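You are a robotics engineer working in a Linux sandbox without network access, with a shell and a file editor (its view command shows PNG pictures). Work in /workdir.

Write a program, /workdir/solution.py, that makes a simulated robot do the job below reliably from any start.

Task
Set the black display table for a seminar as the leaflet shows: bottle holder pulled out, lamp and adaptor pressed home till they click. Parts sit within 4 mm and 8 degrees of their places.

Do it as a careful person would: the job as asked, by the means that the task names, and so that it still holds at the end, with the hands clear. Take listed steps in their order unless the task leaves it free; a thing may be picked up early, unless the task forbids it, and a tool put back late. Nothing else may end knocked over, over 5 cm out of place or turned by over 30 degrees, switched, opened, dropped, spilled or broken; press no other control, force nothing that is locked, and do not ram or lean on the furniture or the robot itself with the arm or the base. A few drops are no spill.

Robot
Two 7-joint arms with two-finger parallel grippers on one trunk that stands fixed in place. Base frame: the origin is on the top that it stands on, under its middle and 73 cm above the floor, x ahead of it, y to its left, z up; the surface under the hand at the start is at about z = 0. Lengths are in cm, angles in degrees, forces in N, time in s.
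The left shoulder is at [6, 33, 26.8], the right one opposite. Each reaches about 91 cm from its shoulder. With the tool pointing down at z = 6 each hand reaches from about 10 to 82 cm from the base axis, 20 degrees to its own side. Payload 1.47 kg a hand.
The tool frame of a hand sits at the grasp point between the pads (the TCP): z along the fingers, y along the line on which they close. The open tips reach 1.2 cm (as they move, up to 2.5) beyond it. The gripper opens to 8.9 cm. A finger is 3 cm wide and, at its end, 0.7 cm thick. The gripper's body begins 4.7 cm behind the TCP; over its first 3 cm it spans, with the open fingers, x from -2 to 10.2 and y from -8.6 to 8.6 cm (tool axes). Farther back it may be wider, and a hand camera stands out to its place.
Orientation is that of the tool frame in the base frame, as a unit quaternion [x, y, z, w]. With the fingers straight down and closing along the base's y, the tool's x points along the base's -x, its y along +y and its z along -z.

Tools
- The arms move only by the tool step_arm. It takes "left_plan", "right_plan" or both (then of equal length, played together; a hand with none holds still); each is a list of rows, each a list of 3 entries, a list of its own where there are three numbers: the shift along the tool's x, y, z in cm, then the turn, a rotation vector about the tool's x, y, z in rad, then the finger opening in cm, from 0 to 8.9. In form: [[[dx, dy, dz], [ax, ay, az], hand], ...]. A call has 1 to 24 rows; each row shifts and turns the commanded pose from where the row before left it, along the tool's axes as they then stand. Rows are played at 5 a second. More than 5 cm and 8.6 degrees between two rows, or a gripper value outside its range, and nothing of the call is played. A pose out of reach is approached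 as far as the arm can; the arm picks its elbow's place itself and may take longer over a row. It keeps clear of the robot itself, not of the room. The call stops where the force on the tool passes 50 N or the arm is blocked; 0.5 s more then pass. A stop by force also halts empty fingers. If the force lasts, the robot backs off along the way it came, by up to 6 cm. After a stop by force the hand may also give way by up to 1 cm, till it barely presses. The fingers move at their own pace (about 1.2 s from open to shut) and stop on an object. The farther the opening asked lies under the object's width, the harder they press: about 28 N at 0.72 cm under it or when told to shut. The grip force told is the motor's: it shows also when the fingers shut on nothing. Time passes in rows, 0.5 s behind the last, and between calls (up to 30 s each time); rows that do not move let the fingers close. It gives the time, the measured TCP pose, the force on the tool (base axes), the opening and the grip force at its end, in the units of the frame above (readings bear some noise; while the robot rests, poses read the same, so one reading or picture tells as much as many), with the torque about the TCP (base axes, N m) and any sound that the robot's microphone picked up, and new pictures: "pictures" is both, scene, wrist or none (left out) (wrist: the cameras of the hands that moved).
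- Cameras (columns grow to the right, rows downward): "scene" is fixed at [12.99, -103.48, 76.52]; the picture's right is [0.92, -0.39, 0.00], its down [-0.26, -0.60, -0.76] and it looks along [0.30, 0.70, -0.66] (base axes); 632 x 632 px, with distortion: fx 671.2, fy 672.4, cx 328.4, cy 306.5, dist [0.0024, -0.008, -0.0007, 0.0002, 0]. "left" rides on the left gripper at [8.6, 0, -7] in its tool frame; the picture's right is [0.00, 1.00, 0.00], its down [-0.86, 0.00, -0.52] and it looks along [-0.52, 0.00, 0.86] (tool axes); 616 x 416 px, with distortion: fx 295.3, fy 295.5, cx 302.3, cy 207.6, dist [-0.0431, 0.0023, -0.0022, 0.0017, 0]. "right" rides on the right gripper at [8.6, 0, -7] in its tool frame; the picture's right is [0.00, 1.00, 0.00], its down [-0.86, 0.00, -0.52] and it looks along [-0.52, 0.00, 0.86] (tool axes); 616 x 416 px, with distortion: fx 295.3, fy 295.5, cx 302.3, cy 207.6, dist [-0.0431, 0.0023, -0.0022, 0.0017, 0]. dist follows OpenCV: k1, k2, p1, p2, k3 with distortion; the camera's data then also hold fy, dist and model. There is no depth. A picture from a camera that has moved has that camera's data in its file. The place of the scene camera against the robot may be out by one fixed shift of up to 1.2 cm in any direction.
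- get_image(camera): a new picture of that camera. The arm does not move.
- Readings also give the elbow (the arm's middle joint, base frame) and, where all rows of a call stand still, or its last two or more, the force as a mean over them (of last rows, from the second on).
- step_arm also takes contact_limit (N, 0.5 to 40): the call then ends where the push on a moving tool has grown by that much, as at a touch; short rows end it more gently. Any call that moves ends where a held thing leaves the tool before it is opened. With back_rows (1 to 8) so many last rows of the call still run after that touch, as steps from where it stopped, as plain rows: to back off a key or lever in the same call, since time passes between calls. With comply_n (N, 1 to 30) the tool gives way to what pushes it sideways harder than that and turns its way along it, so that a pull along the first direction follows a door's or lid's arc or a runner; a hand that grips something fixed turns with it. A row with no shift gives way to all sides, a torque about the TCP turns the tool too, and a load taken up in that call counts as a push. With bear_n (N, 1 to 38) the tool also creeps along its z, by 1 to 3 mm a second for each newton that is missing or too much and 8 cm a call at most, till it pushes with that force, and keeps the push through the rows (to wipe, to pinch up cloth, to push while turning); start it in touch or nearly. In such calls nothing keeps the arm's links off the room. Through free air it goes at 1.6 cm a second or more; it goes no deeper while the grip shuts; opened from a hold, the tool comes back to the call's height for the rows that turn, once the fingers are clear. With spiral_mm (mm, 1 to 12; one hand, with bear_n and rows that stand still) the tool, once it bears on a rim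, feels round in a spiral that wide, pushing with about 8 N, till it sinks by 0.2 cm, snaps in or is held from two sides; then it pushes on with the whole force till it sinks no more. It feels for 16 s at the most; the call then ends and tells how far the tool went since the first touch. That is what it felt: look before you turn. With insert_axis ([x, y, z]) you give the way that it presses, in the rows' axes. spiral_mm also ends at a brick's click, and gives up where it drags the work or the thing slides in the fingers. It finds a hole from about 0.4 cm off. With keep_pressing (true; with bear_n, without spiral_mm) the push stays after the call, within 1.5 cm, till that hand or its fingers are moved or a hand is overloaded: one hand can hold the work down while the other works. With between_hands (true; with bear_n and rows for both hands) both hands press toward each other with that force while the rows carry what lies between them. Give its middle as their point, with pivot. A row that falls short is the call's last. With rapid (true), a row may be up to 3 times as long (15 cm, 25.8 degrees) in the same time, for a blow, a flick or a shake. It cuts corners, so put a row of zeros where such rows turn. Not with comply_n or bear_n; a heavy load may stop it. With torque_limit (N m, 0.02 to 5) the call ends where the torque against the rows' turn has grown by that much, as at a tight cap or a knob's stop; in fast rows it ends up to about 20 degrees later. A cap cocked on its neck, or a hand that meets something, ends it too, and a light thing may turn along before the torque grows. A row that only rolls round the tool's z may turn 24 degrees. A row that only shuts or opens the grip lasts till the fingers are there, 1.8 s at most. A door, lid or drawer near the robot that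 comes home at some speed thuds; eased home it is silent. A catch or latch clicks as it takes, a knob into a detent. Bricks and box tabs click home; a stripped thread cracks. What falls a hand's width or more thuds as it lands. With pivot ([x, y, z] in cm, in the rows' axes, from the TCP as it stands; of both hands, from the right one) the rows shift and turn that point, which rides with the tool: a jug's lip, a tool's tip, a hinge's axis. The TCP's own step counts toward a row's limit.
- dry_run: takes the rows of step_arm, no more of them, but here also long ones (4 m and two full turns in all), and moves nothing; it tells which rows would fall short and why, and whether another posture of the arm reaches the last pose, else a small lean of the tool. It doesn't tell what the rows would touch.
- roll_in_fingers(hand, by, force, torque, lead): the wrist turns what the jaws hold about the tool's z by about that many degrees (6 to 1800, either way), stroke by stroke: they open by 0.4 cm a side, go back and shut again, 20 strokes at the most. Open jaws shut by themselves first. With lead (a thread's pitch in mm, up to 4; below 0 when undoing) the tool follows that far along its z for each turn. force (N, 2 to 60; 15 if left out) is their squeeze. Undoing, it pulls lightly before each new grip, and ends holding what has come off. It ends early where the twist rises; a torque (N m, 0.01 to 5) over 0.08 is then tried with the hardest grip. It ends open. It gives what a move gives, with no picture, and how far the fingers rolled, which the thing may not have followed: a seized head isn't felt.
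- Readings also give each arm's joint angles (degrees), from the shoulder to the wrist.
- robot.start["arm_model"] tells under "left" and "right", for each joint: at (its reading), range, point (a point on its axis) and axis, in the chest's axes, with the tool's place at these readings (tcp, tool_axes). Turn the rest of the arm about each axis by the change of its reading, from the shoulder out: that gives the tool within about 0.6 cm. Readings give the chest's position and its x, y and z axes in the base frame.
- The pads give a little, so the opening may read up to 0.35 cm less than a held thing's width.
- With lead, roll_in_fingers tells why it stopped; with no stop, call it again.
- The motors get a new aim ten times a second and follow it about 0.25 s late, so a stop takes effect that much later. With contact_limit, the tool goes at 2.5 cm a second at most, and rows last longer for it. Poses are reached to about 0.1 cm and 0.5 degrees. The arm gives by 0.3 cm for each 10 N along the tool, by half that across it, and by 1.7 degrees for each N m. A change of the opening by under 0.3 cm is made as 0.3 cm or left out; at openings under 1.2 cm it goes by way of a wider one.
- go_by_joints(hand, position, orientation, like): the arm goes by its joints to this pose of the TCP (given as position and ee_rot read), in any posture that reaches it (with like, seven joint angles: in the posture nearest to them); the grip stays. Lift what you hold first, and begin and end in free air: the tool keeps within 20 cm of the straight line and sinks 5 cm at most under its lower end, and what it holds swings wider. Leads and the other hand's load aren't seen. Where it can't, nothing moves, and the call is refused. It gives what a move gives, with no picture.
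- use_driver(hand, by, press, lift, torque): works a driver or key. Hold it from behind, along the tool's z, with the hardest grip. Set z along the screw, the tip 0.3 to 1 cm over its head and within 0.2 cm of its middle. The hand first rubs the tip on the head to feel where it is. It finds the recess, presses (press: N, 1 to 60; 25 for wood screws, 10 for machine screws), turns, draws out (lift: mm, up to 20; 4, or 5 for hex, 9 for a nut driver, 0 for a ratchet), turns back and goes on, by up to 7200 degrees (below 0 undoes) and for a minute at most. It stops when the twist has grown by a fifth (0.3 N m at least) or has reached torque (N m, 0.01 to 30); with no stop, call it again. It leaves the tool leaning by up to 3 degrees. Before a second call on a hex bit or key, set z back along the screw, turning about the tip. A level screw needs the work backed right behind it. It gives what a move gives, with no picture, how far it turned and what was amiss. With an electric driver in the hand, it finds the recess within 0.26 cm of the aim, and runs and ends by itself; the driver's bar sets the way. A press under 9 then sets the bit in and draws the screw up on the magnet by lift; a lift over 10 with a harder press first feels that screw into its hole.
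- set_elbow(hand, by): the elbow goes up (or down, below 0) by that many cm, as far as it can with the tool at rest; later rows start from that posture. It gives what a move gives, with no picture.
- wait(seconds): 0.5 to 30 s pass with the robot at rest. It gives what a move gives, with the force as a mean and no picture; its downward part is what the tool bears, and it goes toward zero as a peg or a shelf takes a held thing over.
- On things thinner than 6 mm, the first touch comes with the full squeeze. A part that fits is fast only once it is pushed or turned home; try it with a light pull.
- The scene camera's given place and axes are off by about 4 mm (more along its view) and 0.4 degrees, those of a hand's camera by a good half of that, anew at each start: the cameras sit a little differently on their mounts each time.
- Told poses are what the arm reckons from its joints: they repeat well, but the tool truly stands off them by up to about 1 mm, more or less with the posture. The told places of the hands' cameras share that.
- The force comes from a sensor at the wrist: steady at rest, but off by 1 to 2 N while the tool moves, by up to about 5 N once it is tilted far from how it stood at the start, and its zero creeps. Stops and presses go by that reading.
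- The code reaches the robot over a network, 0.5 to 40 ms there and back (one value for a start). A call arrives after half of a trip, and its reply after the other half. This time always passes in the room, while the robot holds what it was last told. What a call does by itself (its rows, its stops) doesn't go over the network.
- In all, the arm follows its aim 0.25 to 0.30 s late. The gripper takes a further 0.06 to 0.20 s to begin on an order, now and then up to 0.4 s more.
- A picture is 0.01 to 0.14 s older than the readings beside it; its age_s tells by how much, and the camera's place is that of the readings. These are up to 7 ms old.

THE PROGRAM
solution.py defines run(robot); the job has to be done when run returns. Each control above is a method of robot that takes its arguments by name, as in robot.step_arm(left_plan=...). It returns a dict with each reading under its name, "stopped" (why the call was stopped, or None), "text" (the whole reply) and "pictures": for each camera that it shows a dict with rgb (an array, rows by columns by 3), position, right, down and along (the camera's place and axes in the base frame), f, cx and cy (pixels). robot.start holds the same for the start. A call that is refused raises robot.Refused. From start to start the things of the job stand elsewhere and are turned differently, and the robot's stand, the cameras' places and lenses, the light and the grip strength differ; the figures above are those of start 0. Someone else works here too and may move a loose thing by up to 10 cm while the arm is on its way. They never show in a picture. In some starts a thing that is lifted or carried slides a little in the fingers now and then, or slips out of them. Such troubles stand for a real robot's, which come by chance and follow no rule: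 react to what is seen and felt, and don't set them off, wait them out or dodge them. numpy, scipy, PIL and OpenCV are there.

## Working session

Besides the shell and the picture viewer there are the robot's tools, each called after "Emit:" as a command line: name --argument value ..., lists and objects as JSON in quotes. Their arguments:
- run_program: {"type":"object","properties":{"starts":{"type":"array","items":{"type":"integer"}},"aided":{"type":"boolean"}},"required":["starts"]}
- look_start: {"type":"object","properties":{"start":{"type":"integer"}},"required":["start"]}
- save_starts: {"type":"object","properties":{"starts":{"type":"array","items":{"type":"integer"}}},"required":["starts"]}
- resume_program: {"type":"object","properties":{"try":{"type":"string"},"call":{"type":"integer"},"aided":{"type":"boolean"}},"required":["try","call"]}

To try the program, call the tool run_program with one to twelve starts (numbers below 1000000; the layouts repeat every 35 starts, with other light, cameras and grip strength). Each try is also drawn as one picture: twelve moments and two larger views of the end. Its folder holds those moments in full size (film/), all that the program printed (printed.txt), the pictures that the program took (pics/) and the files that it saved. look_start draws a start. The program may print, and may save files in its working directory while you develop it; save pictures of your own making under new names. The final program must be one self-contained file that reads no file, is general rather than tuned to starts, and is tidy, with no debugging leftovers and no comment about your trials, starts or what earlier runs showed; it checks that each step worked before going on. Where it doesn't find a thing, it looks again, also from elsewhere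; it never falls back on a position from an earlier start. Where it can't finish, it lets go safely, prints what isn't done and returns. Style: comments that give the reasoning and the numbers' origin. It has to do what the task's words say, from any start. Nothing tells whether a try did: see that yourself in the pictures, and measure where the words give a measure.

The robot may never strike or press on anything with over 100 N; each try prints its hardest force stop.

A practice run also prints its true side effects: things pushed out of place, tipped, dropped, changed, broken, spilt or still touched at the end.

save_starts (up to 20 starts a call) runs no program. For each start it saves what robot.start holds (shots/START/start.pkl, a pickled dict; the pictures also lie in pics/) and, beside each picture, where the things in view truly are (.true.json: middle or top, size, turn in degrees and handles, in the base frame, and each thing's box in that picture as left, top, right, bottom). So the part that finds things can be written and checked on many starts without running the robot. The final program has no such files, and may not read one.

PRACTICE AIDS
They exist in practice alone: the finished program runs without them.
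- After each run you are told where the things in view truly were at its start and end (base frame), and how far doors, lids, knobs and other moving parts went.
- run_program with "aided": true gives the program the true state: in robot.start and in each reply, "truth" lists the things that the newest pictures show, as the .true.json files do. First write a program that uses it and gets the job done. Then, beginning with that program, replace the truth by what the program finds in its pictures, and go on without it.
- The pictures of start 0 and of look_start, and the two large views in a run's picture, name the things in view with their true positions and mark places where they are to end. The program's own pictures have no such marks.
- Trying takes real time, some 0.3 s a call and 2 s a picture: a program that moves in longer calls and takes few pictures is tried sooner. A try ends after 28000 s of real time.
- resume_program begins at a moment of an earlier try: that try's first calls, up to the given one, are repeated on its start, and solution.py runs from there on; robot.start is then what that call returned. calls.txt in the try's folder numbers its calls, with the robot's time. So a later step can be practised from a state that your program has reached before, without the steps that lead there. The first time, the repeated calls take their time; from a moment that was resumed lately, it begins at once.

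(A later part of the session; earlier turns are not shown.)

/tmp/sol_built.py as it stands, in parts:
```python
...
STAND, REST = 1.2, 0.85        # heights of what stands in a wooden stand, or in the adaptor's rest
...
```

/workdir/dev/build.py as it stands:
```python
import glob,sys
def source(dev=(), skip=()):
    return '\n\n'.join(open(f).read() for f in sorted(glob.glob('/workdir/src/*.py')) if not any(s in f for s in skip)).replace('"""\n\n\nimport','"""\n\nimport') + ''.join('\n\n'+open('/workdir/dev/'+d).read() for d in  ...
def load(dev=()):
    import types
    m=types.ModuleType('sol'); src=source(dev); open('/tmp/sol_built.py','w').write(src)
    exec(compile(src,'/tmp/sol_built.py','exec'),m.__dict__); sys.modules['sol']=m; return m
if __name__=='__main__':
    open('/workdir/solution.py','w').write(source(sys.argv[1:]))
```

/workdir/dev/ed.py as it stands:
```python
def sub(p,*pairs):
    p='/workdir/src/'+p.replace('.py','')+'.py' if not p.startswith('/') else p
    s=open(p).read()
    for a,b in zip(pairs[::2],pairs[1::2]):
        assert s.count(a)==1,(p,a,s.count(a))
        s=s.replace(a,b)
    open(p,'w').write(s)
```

```bash
cd /workdir && cat src/00_header.py src/50_arm.py src/55_motion.py
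```

```text
"""Set the black display table for a seminar, in the order that its leaflet shows.

The pen block goes into its pocket and the two markers into the block. The adaptor,
the lamp post and the lamp head are pressed home till each clicks. The bottle holder
is pulled out and takes the bottle; the tablet and the phone go into their slots.

Both hand cameras first look round. Each thing is found by its colours, and its
outline is then fitted to the edges in all the pictures. For each step, the hand, the
grip and the way with the most room are chosen against a model of the arms and the room.
A part is looked at again before it is taken, over its seat and after it is let go;
it is lowered by touch. What has been moved or has slipped is sought anew.
"""
# ---------------------------------------------------------------------------
# The arms' kinematics and outline
# ---------------------------------------------------------------------------

WIDE = 8.9
JOINT_ROOM = 5    # degrees; the robot refuses joint moves that end 2 degrees from a limit


def tip_reach(opening):
    """How far the tips stand beyond the TCP: the fingers swing on 5.5 cm links,
    from 1.2 cm when open to 2.5 cm when shut."""
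    return np.sqrt(5.5 ** 2 - (opening / 2 - 0.9) ** 2) - 3.0


@functools.lru_cache(maxsize=64)
def hand_spheres(opening):
    """The hand as spheres (x, y, z, radius) in the tool frame, sized from pictures
    of one hand taken by the other. The first FINGER_SPHERES are the pads."""
    half, tip = opening / 2, tip_reach(opening)
    spheres = []
    for side in (-1, 1):
        spheres += [(x, side * (half + 0.35), tip - back, 0.35)
                    for x in (-1.15, -0.4, 0.4, 1.15) for back in (0.35, 1.0)]
        spheres += [(x, side * (half + 0.65), tip - back, 0.65)
                    for x in (-0.95, 0, 0.95) for back in (1.9, 2.9)]
    for side in (-1, 1):
        knuckle = np.array([half + 1.2, tip - 4.3])
        corner = np.array([4.1 + 0.39 * opening, -4.3 - 0.033 * opening ** 2])
        spheres += [(x, side * (half + 1.0), tip - 4.1, 1.0) for x in (-0.6, 0.6)]
        for share in (0.35, 0.7, 1.0):
            y, z = knuckle + share * (corner - knuckle)
            spheres.append((0, side * y, z, 0.75 + 0.4 * share))
        spheres.append((0, side * (corner[0] + 4.5) / 2, (corner[1] - 8.5) / 2, 1.1))
        spheres += [(x, side * y, -5.9, 1.5) for x in (-1.3, 1.3) for y in (1.3, 3.8)]
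        spheres += [(0, side * 2.1, -9.0, 3.3), (0, side * 1.3, -12.5, 3.8),
                    (-4.2, side * 0.8, -9.5, 2.3)]
    spheres += [(9.4, 0, -7.8, 2.1), (7.0, 0, -9.8, 1.2), (5.0, 0, -11.2, 1.2), (0, -4.3, -16.5, 1.3)]
    spheres += [(0, 0, z, 4.0) for z in (-16, -19, -22, -25)]
    return np.array(spheres)


FINGER_SPHERES = 28


def moved_spheres(pose, spheres):
    """The spheres carried to a pose, or to each of a stack of poses."""
    centres = spheres[:, :3] @ np.swapaxes(pose[..., :3, :3], -1, -2) + pose[..., None, :3, 3]
    return np.concatenate([centres, np.broadcast_to(spheres[:, 3:], centres.shape[:-1] + (1,))], axis=-1)


class Chain:
    """One arm's joints, from robot.start['arm_model']. Angles in rad."""

    def __init__(self, start, hand):
        model = start["arm_model"][hand]
        chest = at(*start["chest position"])
        chest[:3, :3] = np.array(start["chest axes"], float).T
        self.zero = np.radians(model["at"])
        self.low, self.high = np.radians(model["range"]).T
        self.points = carry(chest, model["point"])
        self.axes = unit(np.array(model["axis"]) @ chest[:3, :3].T)
        self.tool = at(*carry(chest, model["tcp"]))
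        self.tool[:3, :3] = Rotation.from_matrix(
            chest[:3, :3] @ np.array(model["tool_axes"]).T).as_matrix()
        self.cross = np.array([np.cross(np.eye(3), axis) for axis in self.axes])
        self.shoulder = self.points[0]
        # The arms are mirror images: one counts its odd joints the other way.
        self.sense = np.sign(self.axes[0, 2])

    def forward(self, joints):
        """The tool's pose, and a point on each joint's axis with that axis.
        joints may also be a stack of postures."""
        angle = (joints - self.zero)[..., None, None]
        steps = np.zeros(joints.shape + (4, 4))
        steps[..., :3, :3] = np.eye(3) + np.sin(angle) * self.cross + (1 - np.cos(angle)) * (self.cross @ self.cross)
        steps[..., :3, 3] = self.points - (steps[..., :3, :3] @ self.points[..., None])[..., 0]
        steps[..., 3, 3] = 1
        for i in range(1, 7):
            steps[..., i, :, :] = steps[..., i - 1, :, :] @ steps[..., i, :, :]
        turns = steps[..., :3, :3]
        return (steps[..., 6, :, :] @ self.tool, (turns @ self.points[..., None])[..., 0] + steps[..., :3, 3],
                (turns @ self.axes[..., None])[..., 0])

    def follow(self, pose, joints):
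        """The joints near the given ones that put the tool at pose, else None.
        Joint 3, which swings the elbow, stays."""
        joints, free = joints.copy(), [0, 1, 3, 4, 5, 6]
        for _ in range(25):
            tool, points, axes = self.forward(joints)
            # 30 cm, about a link's length, weighs as much as one radian.
            error = np.r_[(place_of(pose) - place_of(tool)) / 30,
                          rotation_vector(pose[:3, :3] @ tool[:3, :3].T)]
            if length(error) < 1e-3:
                return joints
            (a, b, c), (x, y, z) = axes[free].T, (place_of(tool) - points[free]).T / 30
            slope = np.array([b * z - c * y, c * x - a * z, a * y - b * x, a, b, c])
            step = np.linalg.solve(slope.T @ slope + 1e-4 * np.eye(6), slope.T @ error)
            joints[free] += step / max(1.0, np.abs(step[:-1]).max() / 0.6)
        return None

    def room(self, joints):
        """Degrees to the nearest joint limit."""
        return np.degrees(min((joints - self.low).min(), (self.high - joints).min()))

    def strain(self, joints):
        """0 for an easy posture. Near a limit or full stretch the robot begins to
        swing the elbow by itself, which could not be foreseen."""
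        room = np.degrees(np.minimum(joints - self.low, self.high - joints))
        stretch = length(self.forward(joints)[1][5] - self.shoulder)
        return 3 * (step_up(room, 22, 4) ** 2).sum() + 2 * step_up(stretch, 66, 72) + abs(joints[2])

    def solve(self, pose, swing=0.0):
        """Elbow-up joints for pose, with joint 3 at swing degrees, else None."""
        wrist = carry(pose, [0, 0, -24.7]) - self.shoulder
        if length(wrist) > 72.5:
            return None
        bearing = np.arctan2(wrist[1], wrist[0])
        swing = np.radians(swing)
        joints = np.array([self.sense * bearing - 0.7 * swing, -0.3, swing, 2.0, 0, 1.4, 0])
        rolled = rotation_vector(inverse(self.forward(joints)[0]) @ pose)[2]
        joints[6] = self.sense * rolled
        joints = self.follow(pose, joints)
        if joints is None:
            return None
        joints[6] = (joints[6] + np.pi) % (2 * np.pi) - np.pi
        return joints if self.room(joints) > JOINT_ROOM else None

    def link_spheres(self, points, axes):
        """The links as spheres, from the foot out. Each link bulges to one side."""
        shoulder, top, elbow, wrist = (points[..., i, :] for i in (1, 2, 3, 5))
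        first, second, third = (self.sense * axes[..., i, :] for i in (1, 3, 5))
        upper, fore = unit(top - shoulder), self.sense * axes[..., 4, :]
        rows = [(shoulder - drop * UP, 5.0) for drop in (25, 20, 15, 10, 5)]
        rows += [(shoulder, 5.2), (shoulder + 7.5 * first, 5.0), (shoulder + 7.5 * first + 7 * upper, 4.8),
                 (shoulder + 3 * first + 14 * upper, 5.0), (shoulder + 21 * upper, 4.8),
                 (elbow, 5.0), (elbow - 7 * second, 4.8), ((elbow + wrist - 24 * fore) / 2 - 7 * second, 4.5),
                 (wrist - 23 * fore - 2 * second, 4.6), (wrist - 17 * fore, 4.2),
                 (wrist - 12 * fore - 2 * third, 4.2), (wrist - 6 * fore - 6 * third, 3.8),
                 (wrist - 6 * third, 4.0), (wrist, 4.4)]
        centres = np.stack([centre for centre, _ in rows], axis=-2)
        radii = np.broadcast_to([[radius] for _, radius in rows], centres.shape[:-1] + (1,))
        return np.concatenate([centres, radii], axis=-1)


# Which of link_spheres belong to the column, to the column and upper arm, and to the forearm.
COLUMN, NEAR_LINKS, FAR_LINKS = slice(0, 5), slice(0, 10), slice(14, None)

# The camera mast between the arms, with its foot.
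MAST = np.array([(0, 0, 3, 4.7), (0, 0, 8, 4.0), (4, 0, 11.5, 3.2), (0, 0, 11.5, 3.2), (-6.5, 0, 11.5, 3.4)]
                + [(-15 * share, 0, 12 + 54 * share, 2.0) for share in np.linspace(0, 1, 20)] + [(-11, 0, 79, 6)])


def sphere_gaps(ones, others):
    """For each posture, the least gap between two sets of spheres."""
    x, y, z = (ones[..., :, None, i] - others[..., None, :, i] for i in range(3))
    return (np.sqrt(x * x + y * y + z * z) - ones[..., :, None, 3] - others[..., None, :, 3]).min(axis=(-1, -2))
# ---------------------------------------------------------------------------
# Moving an arm
# ---------------------------------------------------------------------------

# The hand's camera: its place in the tool frame, and the way that it looks.
LENS, GAZE = np.array([8.56, 0.0, -7.0]), np.array([-0.518, 0.0, 0.856])
SWINGS = (0, 30, -30, 60, -60)   # elbow postures that are tried, as joint 3's angle
ROOM = 1.5        # cm kept from everything in joint moves, which end up to 2 degrees off in posture
SHY = 3.0         # the robot may refuse a joint move that comes nearer than this to its guard zones
SLIDE = 2.5       # how far a part may slide down in the fingers on its way
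SKY = 21.0        # nothing loose is taller than the 18.2 cm post; an empty hand stays above this
CARRY = 9.0       # a part is carried low, 2 cm over the table's top, so that a fall does little harm
# How far each joint can move the hand, cm for a rad: sets how finely a move is checked.
LEVERS = np.array([65, 65, 45, 50, 25, 30, 13.0])
# Joints 2 to 6 with the hand down, 30 cm out from the shoulder and 45 cm high: it swings over all.
TUCKED = np.radians([-28, 0, 104, 0, 104])
STIFFNESS = 30.0  # N for each cm that the arm gives along the tool


def viewpoint(like, point, distance):
    """The tool pose, turned as like, whose camera has the point in its middle."""
    pose = like.copy()
    pose[:3, 3] = point - like[:3, :3] @ (LENS + distance * GAZE)
    return pose


def stations(poses, pace, degrees=8):
    """Poses along the straight legs between the given ones, pace cm apart at most."""
    way = [poses[0]]
    for one, two in zip(poses, poses[1:]):
        distance, angle = gap(one, two)
        count = int(max(distance / pace, angle / degrees)) + 1
        way += [between(one, two, k / count) for k in range(1, count + 1)]
    return np.array(way)


class Arm:
    def __init__(self, rig, hand):
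        self.rig, self.hand = rig, hand
        self.chain = Chain(rig.reading, hand)
        self.camera = Camera()
        self.asked = min(WIDE, self.opening)
        self.held = None       # the part in the hand,
        self.hold = None       # its pose in the tool frame,
        self.width = None      # and the opening that it was taken with
        self.trail = []        # the postures by which it came to where it is

    def read(self, name):
        return self.rig.reading[f"{self.hand}_{name}"]

    @property
    def pose(self):
        pose = at(*self.read("position"))
        pose[:3, :3] = Rotation.from_quat(self.read("ee_rot")).as_matrix()
        return pose

    @property
    def joints(self):
        return np.radians(self.read("joint angles"))

    @property
    def opening(self):
        return self.read("opening")

    @property
    def force(self):
        return np.array(self.read("wrist_force"))

    @property
    def is_empty(self):
        """Whether the fingers have shut on where the held part was."""
        return self.opening < self.width - 0.4

    @property
    def other(self):
        return self.rig.arms[HANDS[self.hand == "left"]]

    def outline(self):
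        """The hand and what it holds, as spheres in the tool frame."""
        spheres = hand_spheres(round(self.opening, 1))
        if not self.held:
            return spheres
        slid = inverse(self.pose) @ raised(self.pose @ self.hold, -SLIDE)
        return np.vstack([spheres, *moved_spheres(np.array([self.hold, slid]), self.held.spheres)])

    def spheres(self):
        tool, points, axes = self.chain.forward(self.joints)
        return np.vstack([self.chain.link_spheres(points, axes), moved_spheres(tool, self.outline())])

    def surroundings(self):
        """The robot's parts that may hide things from this hand's camera, as spheres."""
        links = self.chain.link_spheres(*self.chain.forward(self.joints)[1:])
        others = self.other.spheres()
        return np.vstack([links[NEAR_LINKS], others[others[:, 3] > 1], MAST])

    def parked(self):
        """The posture in which this arm is out of the other's way: turned so far back
        that its bulging shoulder faces outward, and leaning back from the worktop."""
        return np.radians([-160, 12, 0, 70, 0, 58, 0])

    def clearances(self, postures, obstacles, outline, partner, finest=0.0):
        """For each posture: the least distance to the room or to the robot's guard zones, that to
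        the latter alone, and the height of the outline's lowest point. partner is the other arm's
        spheres. Only the outline's spheres from the radius finest up count against the room."""
        tools, points, axes = self.chain.forward(np.atleast_2d(postures))
        links, hand = self.chain.link_spheres(points, axes), moved_spheres(tools, outline)
        moving = np.concatenate([links[:, COLUMN.stop:], hand], axis=1)
        clear = obstacles.clearances(moving[:, moving[0, :, 3] >= finest]).reshape(len(moving), -1).min(axis=1)
        # The robot halts up to 2.2 cm from these spheres of its columns and mast, and up to
        # 3.3 cm from those of the other arm. A centimetre of each is left to the callers' margins.
        arm = partner[COLUMN.stop:][partner[COLUMN.stop:, 3] > 0.7]
        own = np.minimum.reduce([sphere_gaps(moving, np.vstack([MAST, partner[COLUMN]])) - 1.3,
                                 sphere_gaps(hand, links[:, COLUMN]) - 1.3, sphere_gaps(moving, arm) - 2.4,
                                 sphere_gaps(hand, links[:, NEAR_LINKS]),
                                 sphere_gaps(links[:, FAR_LINKS], links[:, :6]) + 1.5])
        return np.minimum(clear, own), own, (hand[..., 2] - hand[..., 3]).min(axis=1)

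    def posture(self, poses, obstacles, outline, load=np.zeros((0, 4))):
        """Joints for the first of the tool poses, with room all round for outline and
        load, from which the arm can slide on through the others while the other arm is
        parked. Gives the joints and the worst strain, or None."""
        loaded = np.vstack([outline, load])
        if obstacles.clearances(moved_spheres(poses[0], loaded)).min() < ROOM:
            return None
        partner = self.other.chain.link_spheres(*self.other.chain.forward(self.other.parked)[1:])
        for swing in SWINGS:
            way = [self.chain.solve(poses[0], swing)]
            for pose in poses[1:]:
                way.append(None if way[-1] is None else self.chain.follow(pose, way[-1]))
            if any(joints is None or self.chain.room(joints) < JOINT_ROOM for joints in way):
                continue
            # Further on, the hand goes near things on purpose: only its larger spheres count.
            clear, own, _ = self.clearances(way, obstacles, outline, partner, finest=3)
            if clear.min() >= 1 and self.clearances(way[0], obstacles, loaded, partner)[0][0] >= ROOM:
                return way[0], max(map(self.chain.strain, way)) + 1.5 * step_up(own.min(), SHY, 1)
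        return None

    def waypoints(self, end, rise, over, sideways):
        """Copies of the posture end that are raised and drawn in, or also moved 10 cm to each
        side. rise takes the hand to the height at which it travels, and over above all."""
        chain, tool = self.chain, self.chain.forward(end)[0]
        outward = (place_of(tool) - chain.shoulder) * [1, 1, 0]
        shifts = [lift * UP + (radius * unit(outward) - outward if radius else 0) for lift, radius in dict.fromkeys(
            [(rise, 0), (over, 0), (over + 9, 0), (rise, 32), (over, 32), (over + 9, 40), (over / 2, 28)])]
        if sideways:
            shifts += [shift for lift in (rise, over) for shift in ring(10, lift, count=6)]
        copies = [chain.follow(at(*shift) @ tool, end) for shift in shifts if length(shift) > 1]
        return ([copy for copy in copies if copy is not None and chain.room(copy) > JOINT_ROOM]
                + [np.r_[chain.sense * np.arctan2(outward[1], outward[0]), TUCKED, end[6]]])

    def route(self, goal, obstacles, sideways=False):
        """Postures that lead to goal by straight joint moves, else None. The way is
        searched through the waypoints of both ends, and the way that the arm came.
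        Flying too low costs extra, and so does carrying a part high."""
        outline, partner, chain = self.outline(), self.other.spheres(), self.chain
        height = CARRY if self.held else SKY
        nodes = [self.joints, goal]
        ends, _, lowest = self.clearances(np.array(nodes), obstacles, outline, partner)
        for end, low in zip(nodes[:2], lowest):
            nodes += self.waypoints(end, max(height + 1 - low, 0), max(SKY + 1 - low, 0), sideways)
        # The hand may have to roll before or after a long leg, rather than on it.
        most = len(nodes) + 14
        for one, two in itertools.combinations(nodes[2:], 2):
            if abs(one[6] - two[6]) > 0.5 and gap(chain.forward(one)[0], chain.forward(two)[0])[0] > 15:
                nodes += [np.r_[one[:6], two[6]], np.r_[two[:6], one[6]]][:max(0, most - len(nodes))]
        nodes += self.trail

        def price(i, j):
            span = np.abs(nodes[j] - nodes[i]) @ LEVERS
            way = np.linspace(nodes[i], nodes[j], int(span / 3) + 3)
            clear, own, low = self.clearances(way, obstacles, outline, partner)
            # An end that lies in a tight place may be left or reached, but no closer.
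            need = min([ROOM] + [ends[k] - 0.15 for k in (i, j) if k < 2])
            if clear.min() < need:
                return None
            sideways = length(np.diff(chain.forward(way)[0][:, :2, 3], axis=0))
            wrong = 12 * step_up(low[1:], height, height - 3) + bool(self.held) * np.maximum(low[1:] - height, 0) / 4
            return (25 + span + sideways @ wrong + 25 * max(0, 3.5 - clear[1:-1].min())
                    + 15 * max(0, SHY - own[1:-1].min()))

        # Lazy shortest path: a leg is checked only once its bare length makes it the best.
        queue, done = [(0.0, 0.0, True, [0])], set()
        while queue:
            _, spent, checked, path = heapq.heappop(queue)
            if path[-1] in done:
                continue
            rest = np.abs(goal - nodes[path[-1]]) @ LEVERS
            if not checked:
                cost = price(*path[-2:])
                if cost is not None:
                    heapq.heappush(queue, (spent + cost + rest, spent + cost, True, path))
                continue
            if path[-1] == 1:
                return [nodes[i] for i in path[1:]]
            done.add(path[-1])
            for j in set(range(len(nodes))) - done:
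                guess = 25 + (np.abs(nodes[j] - nodes[path[-1]]) + np.abs(goal - nodes[j])) @ LEVERS
                heapq.heappush(queue, (spent + guess, spent, False, path + [j]))
        return None

    def travel(self, goal, obstacles):
        """Go to the posture goal through free air."""
        way = self.route(goal, obstacles) or self.route(goal, obstacles, sideways=True)
        if way is None:
            raise Blocked(f"no free way for the {self.hand} arm")
        self.trail = [self.joints, *way]
        for node in way:
            # Hops of 45 degrees at most keep the robot's own joint move on the checked line.
            start = self.joints
            hops = int(np.abs(node - start)[:6].max() / np.radians(45)) + 1
            for joints in np.linspace(start, node, hops + 1)[1:]:
                self.hop(joints)

    def hop(self, joints):
        """One straight joint move. If the robot will not make it, rows trace the same line."""
        tool = self.chain.forward(joints)[0]
        try:
            stopped = self.rig.call("go_by_joints", hand=self.hand, position=place_of(tool).tolist(),
                                    orientation=Rotation.from_matrix(tool[:3, :3]).as_quat().tolist(),
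                                    like=np.degrees(joints).tolist())["stopped"]
        except Blocked:
            count = int(np.degrees(np.abs(joints - self.joints)).max() / 6) + 2
            stopped = self.slide(*self.chain.forward(np.linspace(self.joints, joints, count)[1:])[0])
        if stopped and "force" in stopped:
            raise Struck(f"the {self.hand} hand hit something")
        if stopped or gap(self.pose, tool)[0] > 1.5:
            raise Blocked(f"the {self.hand} arm did not arrive: {stopped}")

    @property
    def is_parked(self):
        return np.abs(self.joints - self.parked).max() < 0.15

    def park(self, obstacles):
        if not self.is_parked:
            self.travel(self.parked, obstacles)

    def play(self, rows, **options):
        """Play rows, as many calls as they take. Gives why they stopped, or None."""
        for first in range(0, len(rows), 24):
            reply = self.rig.call("step_arm", **{f"{self.hand}_plan": rows[first:first + 24]}, **options)
            if reply["stopped"]:
                return reply["stopped"]
        return None

    def slide(self, *poses, pace=2.0, opening=None, **options):
        """Move the tool along straight lines through the poses, pace cm a row,
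        while the fingers go evenly to opening."""
        way = stations([self.pose, *poses], pace, min(3 * pace + 1, 8))
        steps = [inverse(one) @ two for one, two in zip(way, way[1:])]
        openings = np.linspace(self.asked, self.asked if opening is None else opening, len(way))[1:]
        self.asked = float(openings[-1])
        stopped = self.play([[place_of(step).tolist(), rotation_vector(step).tolist(), float(opening)]
                             for step, opening in zip(steps, openings)], **options)
        if not stopped and gap(self.pose, way[-1])[0] > 1.0:
            raise Blocked(f"the {self.hand} hand fell short of its aim")
        return stopped

    def nudge(self, shift):
        """Shift the aim of a hand that bears on something, and so may not follow."""
        self.play([[(shift @ self.pose[:3, :3]).tolist(), [0, 0, 0], self.asked]])

    def stand(self, count=1, **options):
        return self.play([[[0, 0, 0], [0, 0, 0], self.asked]] * count, **options)

    def grip(self, opening):
        opening = float(np.clip(opening, 0, WIDE))
        if abs(opening - self.asked) > 0.1:
            self.asked = opening
            self.stand()

    def look(self):
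        # The arm trails its aim by 0.3 s and a picture is up to 0.14 s old: let it settle.
        self.rig.call("wait", seconds=0.5)
        picture = self.rig.call("get_image", camera=self.hand)["pictures"][self.hand]
        return Shot(picture, self.camera, self.pose, self.opening, self.surroundings())


class Rig:
    """The robot, with its newest readings and the sounds that it has heard."""

    def __init__(self, robot):
        self.robot, self.reading = robot, dict(robot.start)
        self.clicks = 0
        self.arms = {hand: Arm(self, hand) for hand in HANDS}

    def call(self, control, **arguments):
        try:
            reply = getattr(self.robot, control)(**arguments)
        except self.robot.Refused as refusal:
            raise Blocked(f"{control} was refused: {refusal}") from refusal
        self.reading.update(reply)
        self.clicks += any(sound in str(reply.get("heard")) for sound in ("snap", "click"))
        return reply
```

```bash
cd /workdir && cat dev/fall.py; sed -n 1,200p runs/034_start452/log.txt | grep -n -i -E "adaptor|detour" | cut -c1-200 | head -40
```

```text
"""fall.py part n seed : dry recovery from made-up fallen poses"""
from dry import *
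import dry as D
name=sys.argv[1]; N=int(sys.argv[2]); seed=int(sys.argv[3]) if len(sys.argv)>3 else 0
only=[int(a) for a in sys.argv[4:]]
for k in range(seed,seed+N):
    rng=np.random.default_rng(k); i=int(rng.choice([j for j in range(35) if j!=20]))
    rb=Robot(i); job=S.Job(rb); job.rig.reading.update(rb.reply()); sc=job.scene; out=[]
    try: load_truth(sc,TR[i])
    except KeyError: continue
    D.stub(job,rb,out)
    for h in S.HANDS: rb.q[h]=job.rig.arms[h].parked.copy()
    job.rig.reading.update(rb.reply())
    for n,seat in sc.seats.items():
        if seat.base.name=='bottle holder': seat.base.pose=sc.table.pose@S.at(-S.HOLDER_TRAVEL,S.HOLDER_Y)
        if n==name: break
        seat.part.pose=seat.rest; seat.clicked=True
    part=seat.part; src=S.place_of(part.pose).copy(); dst=S.place_of(seat.pose)
    if S.STAND in part.floors: part.stand=part.pose
    ob=sc.obstacles(part); body=np.vstack([S.MAST]+[a.spheres()[:5] for a in sc.arms])
    cands=[j for j,s in enumerate(part.stances) if s.level<3.5 and (not only or j in only)]
    while True:
        j=int(rng.choice(cands)); st=part.stances[j]; u=rng.choice([0,rng.random()]); xy=(src+(dst-src)*u)[:2]+rng.normal(0,7,2)
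        loc=S.carry(S.inverse(sc.table.pose),[*xy,0]); z=S.TOP if loc[0]>1 and abs(loc[1])<26 else 0
        P=S.flat(*xy,rng.uniform(0,360),z+st.level)@st.turned; sp=S.moved_spheres(P,part.spheres)
        if xy[0]>0 and ob.clearances(sp).min()>-0.02 and S.sphere_gaps(sp,body)>0: break
    part.pose=P; t0=time.time()
    try: job.install(seat); ok='OK'
    except S.Trouble as e: ok='FAIL '+str(e)
    print(k,'L%d'%i,'st',j,'base',S.place_of(P).round().astype(int).tolist(),'tab',loc[:2].round().astype(int).tolist(),'yaw',round(S.yaw_of(P)),'|',' '.join(o for o in out if o[0]!='^').replace(', ',','),ok[:40],'%.0fs'%(time.time()-t0),flush=True)
9:  55 locate adaptor 10 ([-5.0, 7.5, 1.5], 'up', [0.0, 1.0, -0.0]) err [-0.1, -0.03, -0.0] yaw -1.6 tilt 90
12:  77 ends adaptor -149.59 -148.0
16:  77 locate adaptor rest 10 ([-5.8, -5.5, 1.3], 'up', [-0.0, -0.0, 1.0]) err [-0.07, 0.06, -0.05] yaw 0.1 tilt 0
58:== adaptor 179 293.2 cpu 42.43
59:  detour adaptor (np.float64(3.0), [34.5, -10.0, 9.6])
60:  plan adaptor left 3.0 width 4.4 tilt 15.0
61:  185 check adaptor True 0.69/91 err [-0.12, 0.01, -0.0] yaw 0.2 tilt 90
62:  188 check adaptor True 0.67/90 err [-0.14, 0.02, -0.0] yaw 0.9 tilt 90
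70:  220 confirm adaptor False 0.07/186 off 0.06 0.0 err [0.03, 3.47, 1.45] yaw 0.0 tilt 90
71:!! 220 Trouble: the adaptor did not stay where it was put
72:  232 locate adaptor 4 ([4.9, 18.5, 8.2], 'up', [0.0, 1.0, 0.0]) err [-0.02, -0.02, -0.0] yaw 0.7 tilt 90
73:  232 ends adaptor 0.72 0.0
74:== adaptor 232 363.2 cpu 58.24
75:  detour adaptor (np.float64(3.8), [37.5, -10.0, 9.6])
76:  plan adaptor right 3.82 width 4.4 tilt 15.0
77:  248 check adaptor True 1.00/87 err [-0.03, -0.09, -0.0] yaw 0.5 tilt 90
78:  251 check adaptor True 0.95/81 err [-0.03, -0.09, -0.0] yaw -0.1 tilt 90
86:  280 confirm adaptor False 0.06/225 off 0.10 0.0 err [-2.94, 2.96, 1.45] yaw 0.0 tilt 90
87:!! 280 Trouble: the adaptor did not stay where it was put
88:  292 locate adaptor 4 ([10.8, 19.0, 8.2], 'up', [-0.0, 1.0, 0.0]) err [-0.02, 0.06, -0.0] yaw 0.5 tilt 90
89:  292 ends adaptor 45.53 45.0
90:== adaptor 292 468.2 cpu 76.09
91:  detour adaptor (np.float64(3.4), [34.5, -10.0, 9.6])
92:  plan adaptor right 3.44 width 4.4 tilt 0.0
93:  297 check adaptor True 1.00/91 err [-0.02, 0.01, -0.0] yaw 0.2 tilt 90
94:  300 check adaptor True 1.00/87 err [-0.02, 0.0, -0.0] yaw -0.0 tilt 90
102:  329 confirm adaptor False 0.04/183 off 0.17 0.0 err [1.48, -1.83, 1.45] yaw 3.0 tilt 90
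103:!! 329 Trouble: the adaptor did not stay where it was put
104:  341 locate adaptor 4 ([3.3, 23.8, 8.2], 'up', [0.0, 1.0, -0.0]) err [-0.03, -0.01, -0.0] yaw -0.0 tilt 90
105:  341 ends adaptor -138.04 42.0
106:== adaptor 341 556.2 cpu 91.96
107:  plan adaptor right 7.08 width 4.4 tilt 30.0
108:  345 check adaptor True 0.97/79 err [-0.11, 0.13, -0.0] yaw 0.9 tilt 90
109:  348 check adaptor True 0.93/76 err [-0.15, 0.15, -0.0] yaw 0.8 tilt 90
120:  386 confirm adaptor True 1.00/63 off 0.29 5.0 err [0.23, 0.03, -0.01] yaw 0.2 tilt 0
```

```bash
cd /workdir && export OMP_NUM_THREADS=1 OPENBLAS_NUM_THREADS=1 && (cd dev && python3 fall.py adaptor 24 0 > /tmp/fall_old.txt 2>&1 &) ; sleep 8; cd /workdir/dev && python3 - <<'E'
from ed import sub
sub('40_parts','''    @property
    def up(self):''','''    @property
    def stands_alone(self):
        """A thin part topples out of its stand, and so does the adaptor on its two pins."""
        return not (self.is_thin or REST in self.floors)

    @property
    def up(self):''')
sub('60_planning','''        if upright and part.is_thin:
            # Thin parts do not stand by themselves.
            if part.stand''','''        if upright and not part.stands_alone:
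            if part.stand''',
'''        if part.stance is not part.stances[0]:
            for stance in part.stances[1:]:''','''        if part.stance is not part.stances[0] or not part.stands_alone:
            for stance in part.stances[1:]:''')
E
python3 dry.py 32; python3 fall.py adaptor 24 0 > /tmp/fall_new.txt 2>&1; paste -d'\n' /tmp/fall_old.txt /tmp/fall_new.txt | cut -c1-170
```

```text
32 bloc:r2.1 ^12 mark:r0.0 ^13 mark:l0.4 ^14 adap:r9.4 ^25 post:r0.0 ^18 head:r3.4 ^25 bott:l0.0 ^13 tabl:r0.8 ^33 phon:r0.0 ^12 | hops 138 18s
0 L29 st 2 base [17, 6, 2] tab [-8, 3] yaw -31 | adap:r4.3 ->[30,22,10] adap:r0.0 OK 4s
0 L29 st 2 base [17, 6, 2] tab [-8, 3] yaw -31 | adap:l1.3 ->[19,-21,2] adap:l4.6 OK 5s
1 L16 st 2 base [8, 11, 2] tab [-22, 13] yaw 152 | adap:r5.3 OK 2s
1 L16 st 2 base [8, 11, 2] tab [-22, 13] yaw 152 | adap:r5.3 OK 2s
2 L29 st 3 base [22, 3, 3] tab [-3, 0] yaw -158 | DRAG[-5,6] adap:r6.3 ->[30,18,8] adap:l5.0 OK 15s
2 L29 st 3 base [22, 3, 3] tab [-3, 0] yaw -158 | DRAG[-5,6] adap:r6.3 ->[30,18,8] adap:l5.0 OK 8s
3 L28 st 0 base [8, -2, 3] tab [-22, 0] yaw 156 | adap:l8.4 OK 8s
3 L28 st 0 base [8, -2, 3] tab [-22, 0] yaw 156 | adap:l8.4 OK 11s
4 L25 st 3 base [32, -20, 10] tab [3, -18] yaw 136 | adap:l5.2 ->[14,-15,2] adap:l4.5 OK 14s
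4 L25 st 3 base [32, -20, 10] tab [3, -18] yaw 136 | adap:l4.3 ->[9,-15,2] adap:l4.9 OK 4s
5 L23 st 0 base [36, -19, 10] tab [7, 3] yaw -56 | adap:r2.0 OK 0s
5 L23 st 0 base [36, -19, 10] tab [7, 3] yaw -56 | adap:r2.0 OK 0s
6 L15 st 1 base [27, 18, 2] tab [-3, 20] yaw 3 | DRAG[-7,-4] adap:l4.0 OK 2s
6 L15 st 1 base [27, 18, 2] tab [-3, 20] yaw 3 | DRAG[-7,-4] adap:l4.0 OK 2s
7 L33 st 2 base [27, -41, 9] tab [3, -10] yaw -46 | adap:r4.7 OK 0s
7 L33 st 2 base [27, -41, 9] tab [3, -10] yaw -46 | adap:r4.7 OK 0s
8 L25 st 1 base [12, -21, 2] tab [-18, -19] yaw 141 | adap:l5.0 OK 1s
8 L25 st 1 base [12, -21, 2] tab [-18, -19] yaw 141 | adap:l5.0 OK 1s
9 L14 st 2 base [34, -19, 9] tab [5, -17] yaw 175 | adap:l6.1 OK 1s
9 L14 st 2 base [34, -19, 9] tab [5, -17] yaw 175 | adap:l6.1 OK 1s
10 L27 st 3 base [13, -10, 3] tab [-12, -4] yaw -63 | adap:l7.1 ->[9,-15,2] adap:l3.1 ->[33,15,10] adap:l0.0 OK 15s
10 L27 st 3 base [13, -10, 3] tab [-12, -4] yaw -63 | adap:l6.5 ->[9,-15,2] adap:l4.9 OK 6s
11 L4 st 0 base [25, -1, 3] tab [-5, 1] yaw -26 | adap:l0.9 OK 1s
11 L4 st 0 base [25, -1, 3] tab [-5, 1] yaw -26 | adap:l0.9 OK 1s
12 L21 st 0 base [30, -15, 10] tab [5, 2] yaw 1 | adap:l0.1 OK 1s
12 L21 st 0 base [30, -15, 10] tab [5, 2] yaw 1 | adap:l0.1 OK 1s
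13 L31 st 3 base [26, 22, 3] tab [-4, 24] yaw -19 | adap:r6.2 ->[35,13,9] adap:r7.3 OK 10s
13 L31 st 3 base [26, 22, 3] tab [-4, 24] yaw -19 | adap:l7.1 ->[35,20,9] adap:r5.3 OK 5s
14 L5 st 2 base [1, -14, 2] tab [-28, -12] yaw 167 | adap:r8.7 OK 17s
14 L5 st 2 base [1, -14, 2] tab [-28, -12] yaw 167 | adap:r8.7 OK 19s
15 L32 st 2 base [18, -22, 2] tab [-12, 10] yaw 53 | adap:r7.6 OK 2s
15 L32 st 2 base [18, -22, 2] tab [-12, 10] yaw 53 | adap:r7.6 OK 2s
16 L18 st 2 base [31, -6, 9] tab [2, 16] yaw 8 | adap:l4.1 ->[38,0,10] adap:r0.0 OK 5s
16 L18 st 2 base [31, -6, 9] tab [2, 16] yaw 8 | adap:l6.5 ->[9,-15,2] adap:l6.2 OK 5s
17 L26 st 3 base [18, -21, 3] tab [-12, -19] yaw 139 | adap:l6.4 ->[35,20,8] adap:l5.6 OK 22s
17 L26 st 3 base [18, -21, 3] tab [-12, -19] yaw 139 | adap:l6.4 ->[38,20,8] adap:l5.0 OK 8s
18 L31 st 1 base [28, 9, 2] tab [-1, 11] yaw -157 | DRAG[-8,1] adap:r3.7 ->[14,-3,2] adap:l4.1 OK 31s
18 L31 st 1 base [28, 9, 2] tab [-1, 11] yaw -157 | DRAG[-8,1] adap:r3.7 ->[14,-3,2] adap:l4.1 OK 15s
19 L21 st 1 base [17, -7, 2] tab [-8, 10] yaw -101 | adap:r1.8 ->[19,15,2] adap:r3.6 ->[33,5,10] adap:l0.0 OK 19s
19 L21 st 1 base [17, -7, 2] tab [-8, 10] yaw -101 | adap:l3.6 ->[9,-21,2] adap:l7.8 OK 7s

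20 L31 st 1 base [35, 4, 8] tab [5, 6] yaw 26 | adap:l3.7 ->[14,-3,2] adap:l4.1 OK 4s

21 L10 st 3 base [38, 19, 10] tab [9, 21] yaw -7 | adap:l6.6 FAIL no free way for the left arm 35s

22 L27 st 1 base [10, 1, 2] tab [-14, 8] yaw -4 | DRAG[5,6] adap:l3.3 ->[9,-9,2] adap:l4.3 OK 8s

23 L1 st 0 base [15, -30, 3] tab [-15, -8] yaw -165 | adap:r6.9 OK 2s
```

```bash
cd /workdir && tail -5 /tmp/fall_old.txt | cut -c1-170; python3 dev/build.py rec.py spy.py; cat dev/spy.py | head -150
```

```text
15 L32 st 2 base [18, -22, 2] tab [-12, 10] yaw 53 | adap:r7.6 OK 2s
16 L18 st 2 base [31, -6, 9] tab [2, 16] yaw 8 | adap:l4.1 ->[38,0,10] adap:r0.0 OK 5s
17 L26 st 3 base [18, -21, 3] tab [-12, -19] yaw 139 | adap:l6.4 ->[35,20,8] adap:l5.6 OK 22s
18 L31 st 1 base [28, 9, 2] tab [-1, 11] yaw -157 | DRAG[-8,1] adap:r3.7 ->[14,-3,2] adap:l4.1 OK 31s
19 L21 st 1 base [17, -7, 2] tab [-8, 10] yaw -101 | adap:r1.8 ->[19,15,2] adap:r3.6 ->[33,5,10] adap:l0.0 OK 19s
# ---- development only: logging against the truth (never fed back into the program)
import traceback as _tb
NAMES = {'pen block':'pen block','adaptor':'mains adaptor','lamp post':'lamp post','lamp head':'lamp head','bottle':'small bottle','tablet':'display tablet','phone':'phone',
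  'first marker':'board marker','second marker':'board marker','adaptor rest':'adaptor rest'}
_R = None; _fits = []
def _err(name, pose, frame=None):
    ts = [t for t in _R.last if t['name'] == NAMES.get(name)] or [t for t in _R.all[::-1] if t['name'] == NAMES.get(name)][:2 if 'marker' in name else 1]
    if not ts or pose is None: return ''
    t = min(ts, key=lambda t: length(np.array(t['centre']) - place_of(pose)))
    d = place_of(pose) - t['centre']
    if frame is not None: d = d @ frame[:3, :3]
    dy = (yaw_of(pose) - t['yaw'] + 45) % 90 - 45 if name not in ('bottle', 'first marker', 'second marker') else 0
    return 'err %s yaw %.1f tilt %s' % (np.round(d, 2).tolist(), dy, t['tilt'])
def _wrap(cls, name, after=None, before=None):
    f = getattr(cls, name) if cls else globals()[name]
    def g(*a, **k):
        if before: before(*a, **k)
        r = f(*a, **k)
        if after: after(r, *a, **k)
        return r
    setattr(cls, name, g) if cls else globals().__setitem__(name, g)
_notes = []
def _note(kind, part, arm, **k):
    _notes.append(dict(kind=kind, part=part.name, n=_R.n, hand=arm.hand, held=arm.held and arm.held.name, hold=None if arm.hold is None else arm.hold.copy(),
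        poses={n: None if p.pose is None else p.pose.copy() for n, p in _job.scene.parts.items()}, cams={a.hand: (a.camera.error, a.camera.gain) for a in _job.scene.arms}, **k))
_wrap(None, 'fit', lambda r, *a, **k: _fits.append(r))
_sup = lambda i=-1: '%.2f/%d' % _fits[i][1:]
_wrap(Sight, 'check', lambda r, s, part, arm: say(' ', _R.n, 'check', part.name, r, _sup(), _err(part.name, part.pose) or place_of(inverse(s.table.pose) @ part.pose)), lambda s, part, arm: _note('check', part, arm))
_held = lambda arm: ('moved', place_of(arm.hold) - place_of(_notes[-1]['hold']), 'ang', gap(arm.hold, _notes[-1]['hold'])[1], _err(arm.held.name, arm.pose @ arm.hold, arm.pose))
_wrap(Sight, 'in_hand', lambda r, s, arm, shot: say(' ', _R.n, 'hand', _sup(-5), '%.2f' % max(f.support for f in _fits[-4:]), *_held(arm)), lambda s, arm, shot: _note('hand', arm.held, arm))
_wrap(Sight, 'settle_hold', lambda r, s, arm: say(' ', _R.n, 'rest', _sup(), *_held(arm)), lambda s, arm: _note('check', arm.held, arm))
_wrap(Sight, 'confirm', lambda r, s, seat, arm: (say(' ', _R.n, 'confirm', seat.part.name, r, _sup(), 'off %.2f %.1f' % seat.part.offset(seat.rest), _err(seat.part.name, seat.part.pose)), _note('confirm', seat.part, arm)))
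_wrap(Sight, 'aim', lambda r, s, arm, seat: say('      shift', r, _sup(), *([_err(arm.held.name, arm.pose @ arm.hold, arm.pose)] if seat.leans else [])), lambda s, arm, seat: seat.leans and _note('hand', arm.held, arm))
_wrap(Sight, 'locate', lambda r, s, part, shots, fallen=False: say(' ', _R.n, 'locate', part.name, len(shots), r and (np.round(place_of(inverse(s.table.pose) @ part.pose), 1).tolist(), 'up', np.round(part.pose[2, :3], 2).tolist()), _err(part.name, part.pose)))
_wrap(Sight, 'tell_ends', lambda r, s, part: say(' ', _R.n, 'ends', part.name, yaw_of(part.pose), _R.truth.get(NAMES[part.name], {}).get('yaw')))
_wrap(Job, 'install', None, lambda s, seat: say('==', seat.part.name, _R.n, s.rig.reading.get('clock'), 'cpu', _time.process_time()))
_wrap(Job, 'pull_holder', None, lambda s: say('== pull', _R.n))
_wrap(Job, 'close_in', None, lambda s, plan, part: say('  plan', part.name, plan.arm.hand, plan.cost, 'width', plan.grip.width, 'tilt', np.degrees(np.arccos(-(part.pose @ plan.grip.tool)[2, 2]))))
_wrap(Job, 'insert', lambda r, s, arm, seat, alike, grope: say(' ', _R.n, 'insert', r, 'off', place_of(arm.pose @ arm.hold) - place_of(seat.pose)))
_wrap(Arm, 'play', lambda r, arm, rows, **o: 'spiral_mm' in o and say('      SPIRAL', place_of(arm.pose)))
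_wrap(Job, 'try_length', lambda r, s, arm, *a: say(' ', _R.n, 'LENGTH', place_of(arm.hold) - place_of(_notes[-1]['hold'])))
_wrap(Sight, 'missing', lambda r, s, shots, parts: r and say('  MISSING', [p.name for p in r]))
_wrap(Job, 'let_go', None, lambda s, arm: say('  LETGO', arm.held.name, arm.is_empty, place_of(arm.pose)))
_wrap(Scene, 'detour', lambda r, s, seat: say('  detour', seat.part.name, r and (round(r[0], 1), np.round(place_of(r[1].pose), 1).tolist())))
_wrap(Job, 'drag', lambda r, s, part: say('  DRAG', part.name, r))
_wrap(Scene, 'plan_drag', lambda r, s, part: r and say('  dragplan', r[0].hand, carry(inverse(s.table.pose), place_of(r[2])), r[2][:3, 2], place_of(r[3]) - place_of(r[2])))
def print(*a): say('!!', _R.n, *a); _b.print(*a)
def _judge():
    h = [t for t in _R.all if t['name'] == 'display table bottle holder']
    if not h: return
    _R.get_image(camera='scene'); tb = flat(h[0]['centre'][0] - 5.8, h[0]['centre'][1] - HOLDER_Y, 0); out = []
    for name, seat in _job.scene.seats.items():
        if 'second' in name: continue
        for t in [t for t in _R.last if t['name'] == NAMES[name]] or [t for t in _R.all if t['name'] == NAMES[name]][-1:]:
            out.append('%s %s y%d t%d' % (name.split()[-1][:4], np.round(carry(inverse(tb), t['centre']), 1).tolist(), t['yaw'], t['tilt']))
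    say('JUDGE', '; '.join(out).replace(', ', ','))
def run(robot):
    global _R, _job
    _R = Recorder(robot); _job = Job(_R)
    try: _job.run(); _judge()
    except Exception: say(_tb.format_exc()); raise
    finally: _pickle.dump(_notes, open('notes.pkl', 'wb')); say('END', _job.rig.reading.get('clock'), 'cpu', _time.process_time())
```

Emit:
run_program --starts '[487,522,557]' --aided true

```text
start 487: the program ran to its end; ended at 708 s after 459 calls; force stops 0; side effects: none; picture: runs/035_start487/film.png
truly, at the start (base frame, cm): small bottle middle [11.7, -8.8, 8.3], turned 30.0 degrees; display tablet middle [32.0, -62.6, 8.1], turned 9.0 degrees; phone middle [32.7, -67.3, 8.2], turned 9.0 degrees; board marker middle [43.6, 5.6, 7.1], turned -105.0 degrees; board marker middle [42.0, -0.2, 7.1], turned -105.0 degrees; pen block middle [25.3, -51.2, 2.2], turned 78.0 degrees; lamp post middle [50.8, -2.8, 9.7], turned -105.0 degrees; lamp head middle [11.0, -52.3, 1.0], turned 122.0 degrees; mains adaptor middle [24.7, -24.5, 1.5], turned -148.0 degrees; display table bottle holder middle [35.5, -13.6, 5.0], slid to 0.0 (shut 0.0, open 8.6); grey castor wheel middle [18.3, -81.8, 0.9], turned -90.0 degrees; leaflet middle [56.8, -32.3, 20.0], turned -89.0 degrees; marker board middle [47.3, 1.3, 1.8], turned -105.0 degrees; grey castor wheel middle [18.3, -90.2, 0.9], turned -90.0 degrees; castor stem middle [18.3, -97.5, 2.8], turned -90.0 degrees; device block middle [32.4, -65.0, 1.5], turned -81.0 degrees
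truly, at the end (base frame, cm): small bottle middle [25.5, -13.6, 9.5], turned 11.0 degrees; display tablet middle [28.9, -33.5, 11.2], turned 90.0 degrees; phone middle [29.1, -50.4, 11.5], turned 90.0 degrees; board marker middle [39.7, -23.4, 11.4], turned 165.0 degrees; board marker middle [39.6, -26.7, 11.4], turned -16.0 degrees; pen block middle [39.6, -25.1, 6.9], turned -90.0 degrees; lamp post middle [39.6, -54.3, 12.7], turned -90.0 degrees; lamp head middle [39.7, -48.7, 21.0], turned -91.0 degrees; mains adaptor middle [40.1, -42.1, 8.3], turned 90.0 degrees
truly, parts that move: display table bottle holder slides from 0 (shut) to 86 (open) mm: 0 at the start, 0 to 86 on the way, 86 at the end

start 522: the program ran to its end; ended at 667 s after 450 calls; force stops 0; side effects: none; picture: runs/035_start522/film.png
truly, at the start (base frame, cm): small bottle middle [11.7, -8.8, 8.3], turned 30.0 degrees; display tablet middle [32.0, -62.6, 8.1], turned 9.0 degrees; phone middle [32.8, -67.3, 8.2], turned 9.0 degrees; board marker middle [43.6, 5.6, 7.1], turned -105.0 degrees; board marker middle [42.0, -0.1, 7.1], turned -105.0 degrees; pen block middle [25.3, -51.2, 2.2], turned 78.0 degrees; lamp post middle [50.9, -2.8, 9.7], turned -105.0 degrees; lamp head middle [11.0, -52.3, 1.0], turned 122.0 degrees; mains adaptor middle [24.7, -24.5, 1.5], turned -148.0 degrees; display table bottle holder middle [35.5, -13.6, 5.0], slid to 0.0 (shut 0.0, open 8.6); grey castor wheel middle [18.3, -81.8, 0.9], turned -90.0 degrees; leaflet middle [56.8, -32.3, 20.0], turned -89.0 degrees; marker board middle [47.3, 1.3, 1.8], turned -105.0 degrees; grey castor wheel middle [18.3, -90.2, 0.9], turned -90.0 degrees; castor stem middle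 [18.3, -97.5, 2.8], turned -90.0 degrees; device block middle [32.4, -65.0, 1.5], turned -81.0 degrees
truly, at the end (base frame, cm): small bottle middle [25.4, -13.7, 9.5], turned 5.0 degrees; display tablet middle [28.9, -33.5, 11.3], turned 90.0 degrees; phone middle [29.1, -50.5, 11.5], turned 90.0 degrees; board marker middle [39.6, -23.5, 11.4], turned 166.0 degrees; board marker middle [39.6, -26.8, 11.4], turned -16.0 degrees; pen block middle [39.6, -25.1, 6.9], turned 90.0 degrees; lamp post middle [39.6, -54.3, 12.7], turned 0.0 degrees; lamp head middle [39.6, -48.7, 21.0], turned -90.0 degrees; mains adaptor middle [40.1, -42.1, 8.3], turned 90.0 degrees
truly, parts that move: display table bottle holder slides from 0 (shut) to 86 (open) mm: 0 at the start, 0 to 86 on the way, 86 at the end

start 557: the program ran to its end; ended at 692 s after 453 calls; force stops 0; side effects: none; picture: runs/035_start557/film.png
truly, at the start (base frame, cm): small bottle middle [11.7, -8.8, 8.3], turned 30.0 degrees; display tablet middle [32.0, -62.6, 8.1], turned 9.0 degrees; phone middle [32.7, -67.3, 8.2], turned 9.0 degrees; board marker middle [43.6, 5.6, 7.1], turned -105.0 degrees; board marker middle [42.0, -0.2, 7.1], turned -105.0 degrees; pen block middle [25.3, -51.2, 2.2], turned 78.0 degrees; lamp post middle [50.8, -2.8, 9.7], turned -105.0 degrees; lamp head middle [11.0, -52.3, 1.0], turned 122.0 degrees; mains adaptor middle [24.7, -24.5, 1.5], turned -148.0 degrees; marker board middle [47.3, 1.3, 1.8], turned -105.0 degrees; display table bottle holder middle [35.5, -13.6, 5.0], slid to 0.0 (shut 0.0, open 8.6); grey castor wheel middle [18.3, -81.8, 0.9], turned -90.0 degrees; leaflet middle [56.8, -32.3, 20.0], turned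 -89.0 degrees; grey castor wheel middle [18.3, -90.2, 0.9], turned -90.0 degrees; model table middle [27.2, 18.4, 2.7], turned -90.0 degrees; castor stem middle [18.3, -97.5, 2.8], turned -90.0 degrees
truly, at the end (base frame, cm): small bottle middle [25.6, -13.8, 9.5], turned 6.0 degrees; display tablet middle [28.9, -33.6, 11.2], turned 90.0 degrees; phone middle [29.1, -50.5, 11.5], turned 90.0 degrees; board marker middle [39.5, -23.5, 11.4], turned -14.0 degrees; board marker middle [39.6, -26.8, 11.4], turned -19.0 degrees; pen block middle [39.6, -25.1, 6.9], turned -90.0 degrees; lamp post middle [39.6, -54.3, 12.7], turned -90.0 degrees; lamp head middle [39.6, -48.7, 21.0], turned -90.0 degrees; mains adaptor middle [40.1, -42.2, 8.3], turned 90.0 degrees
truly, parts that move: display table bottle holder slides from 0 (shut) to 86 (open) mm: 0 at the start, 0 to 86 on the way, 86 at the end
```

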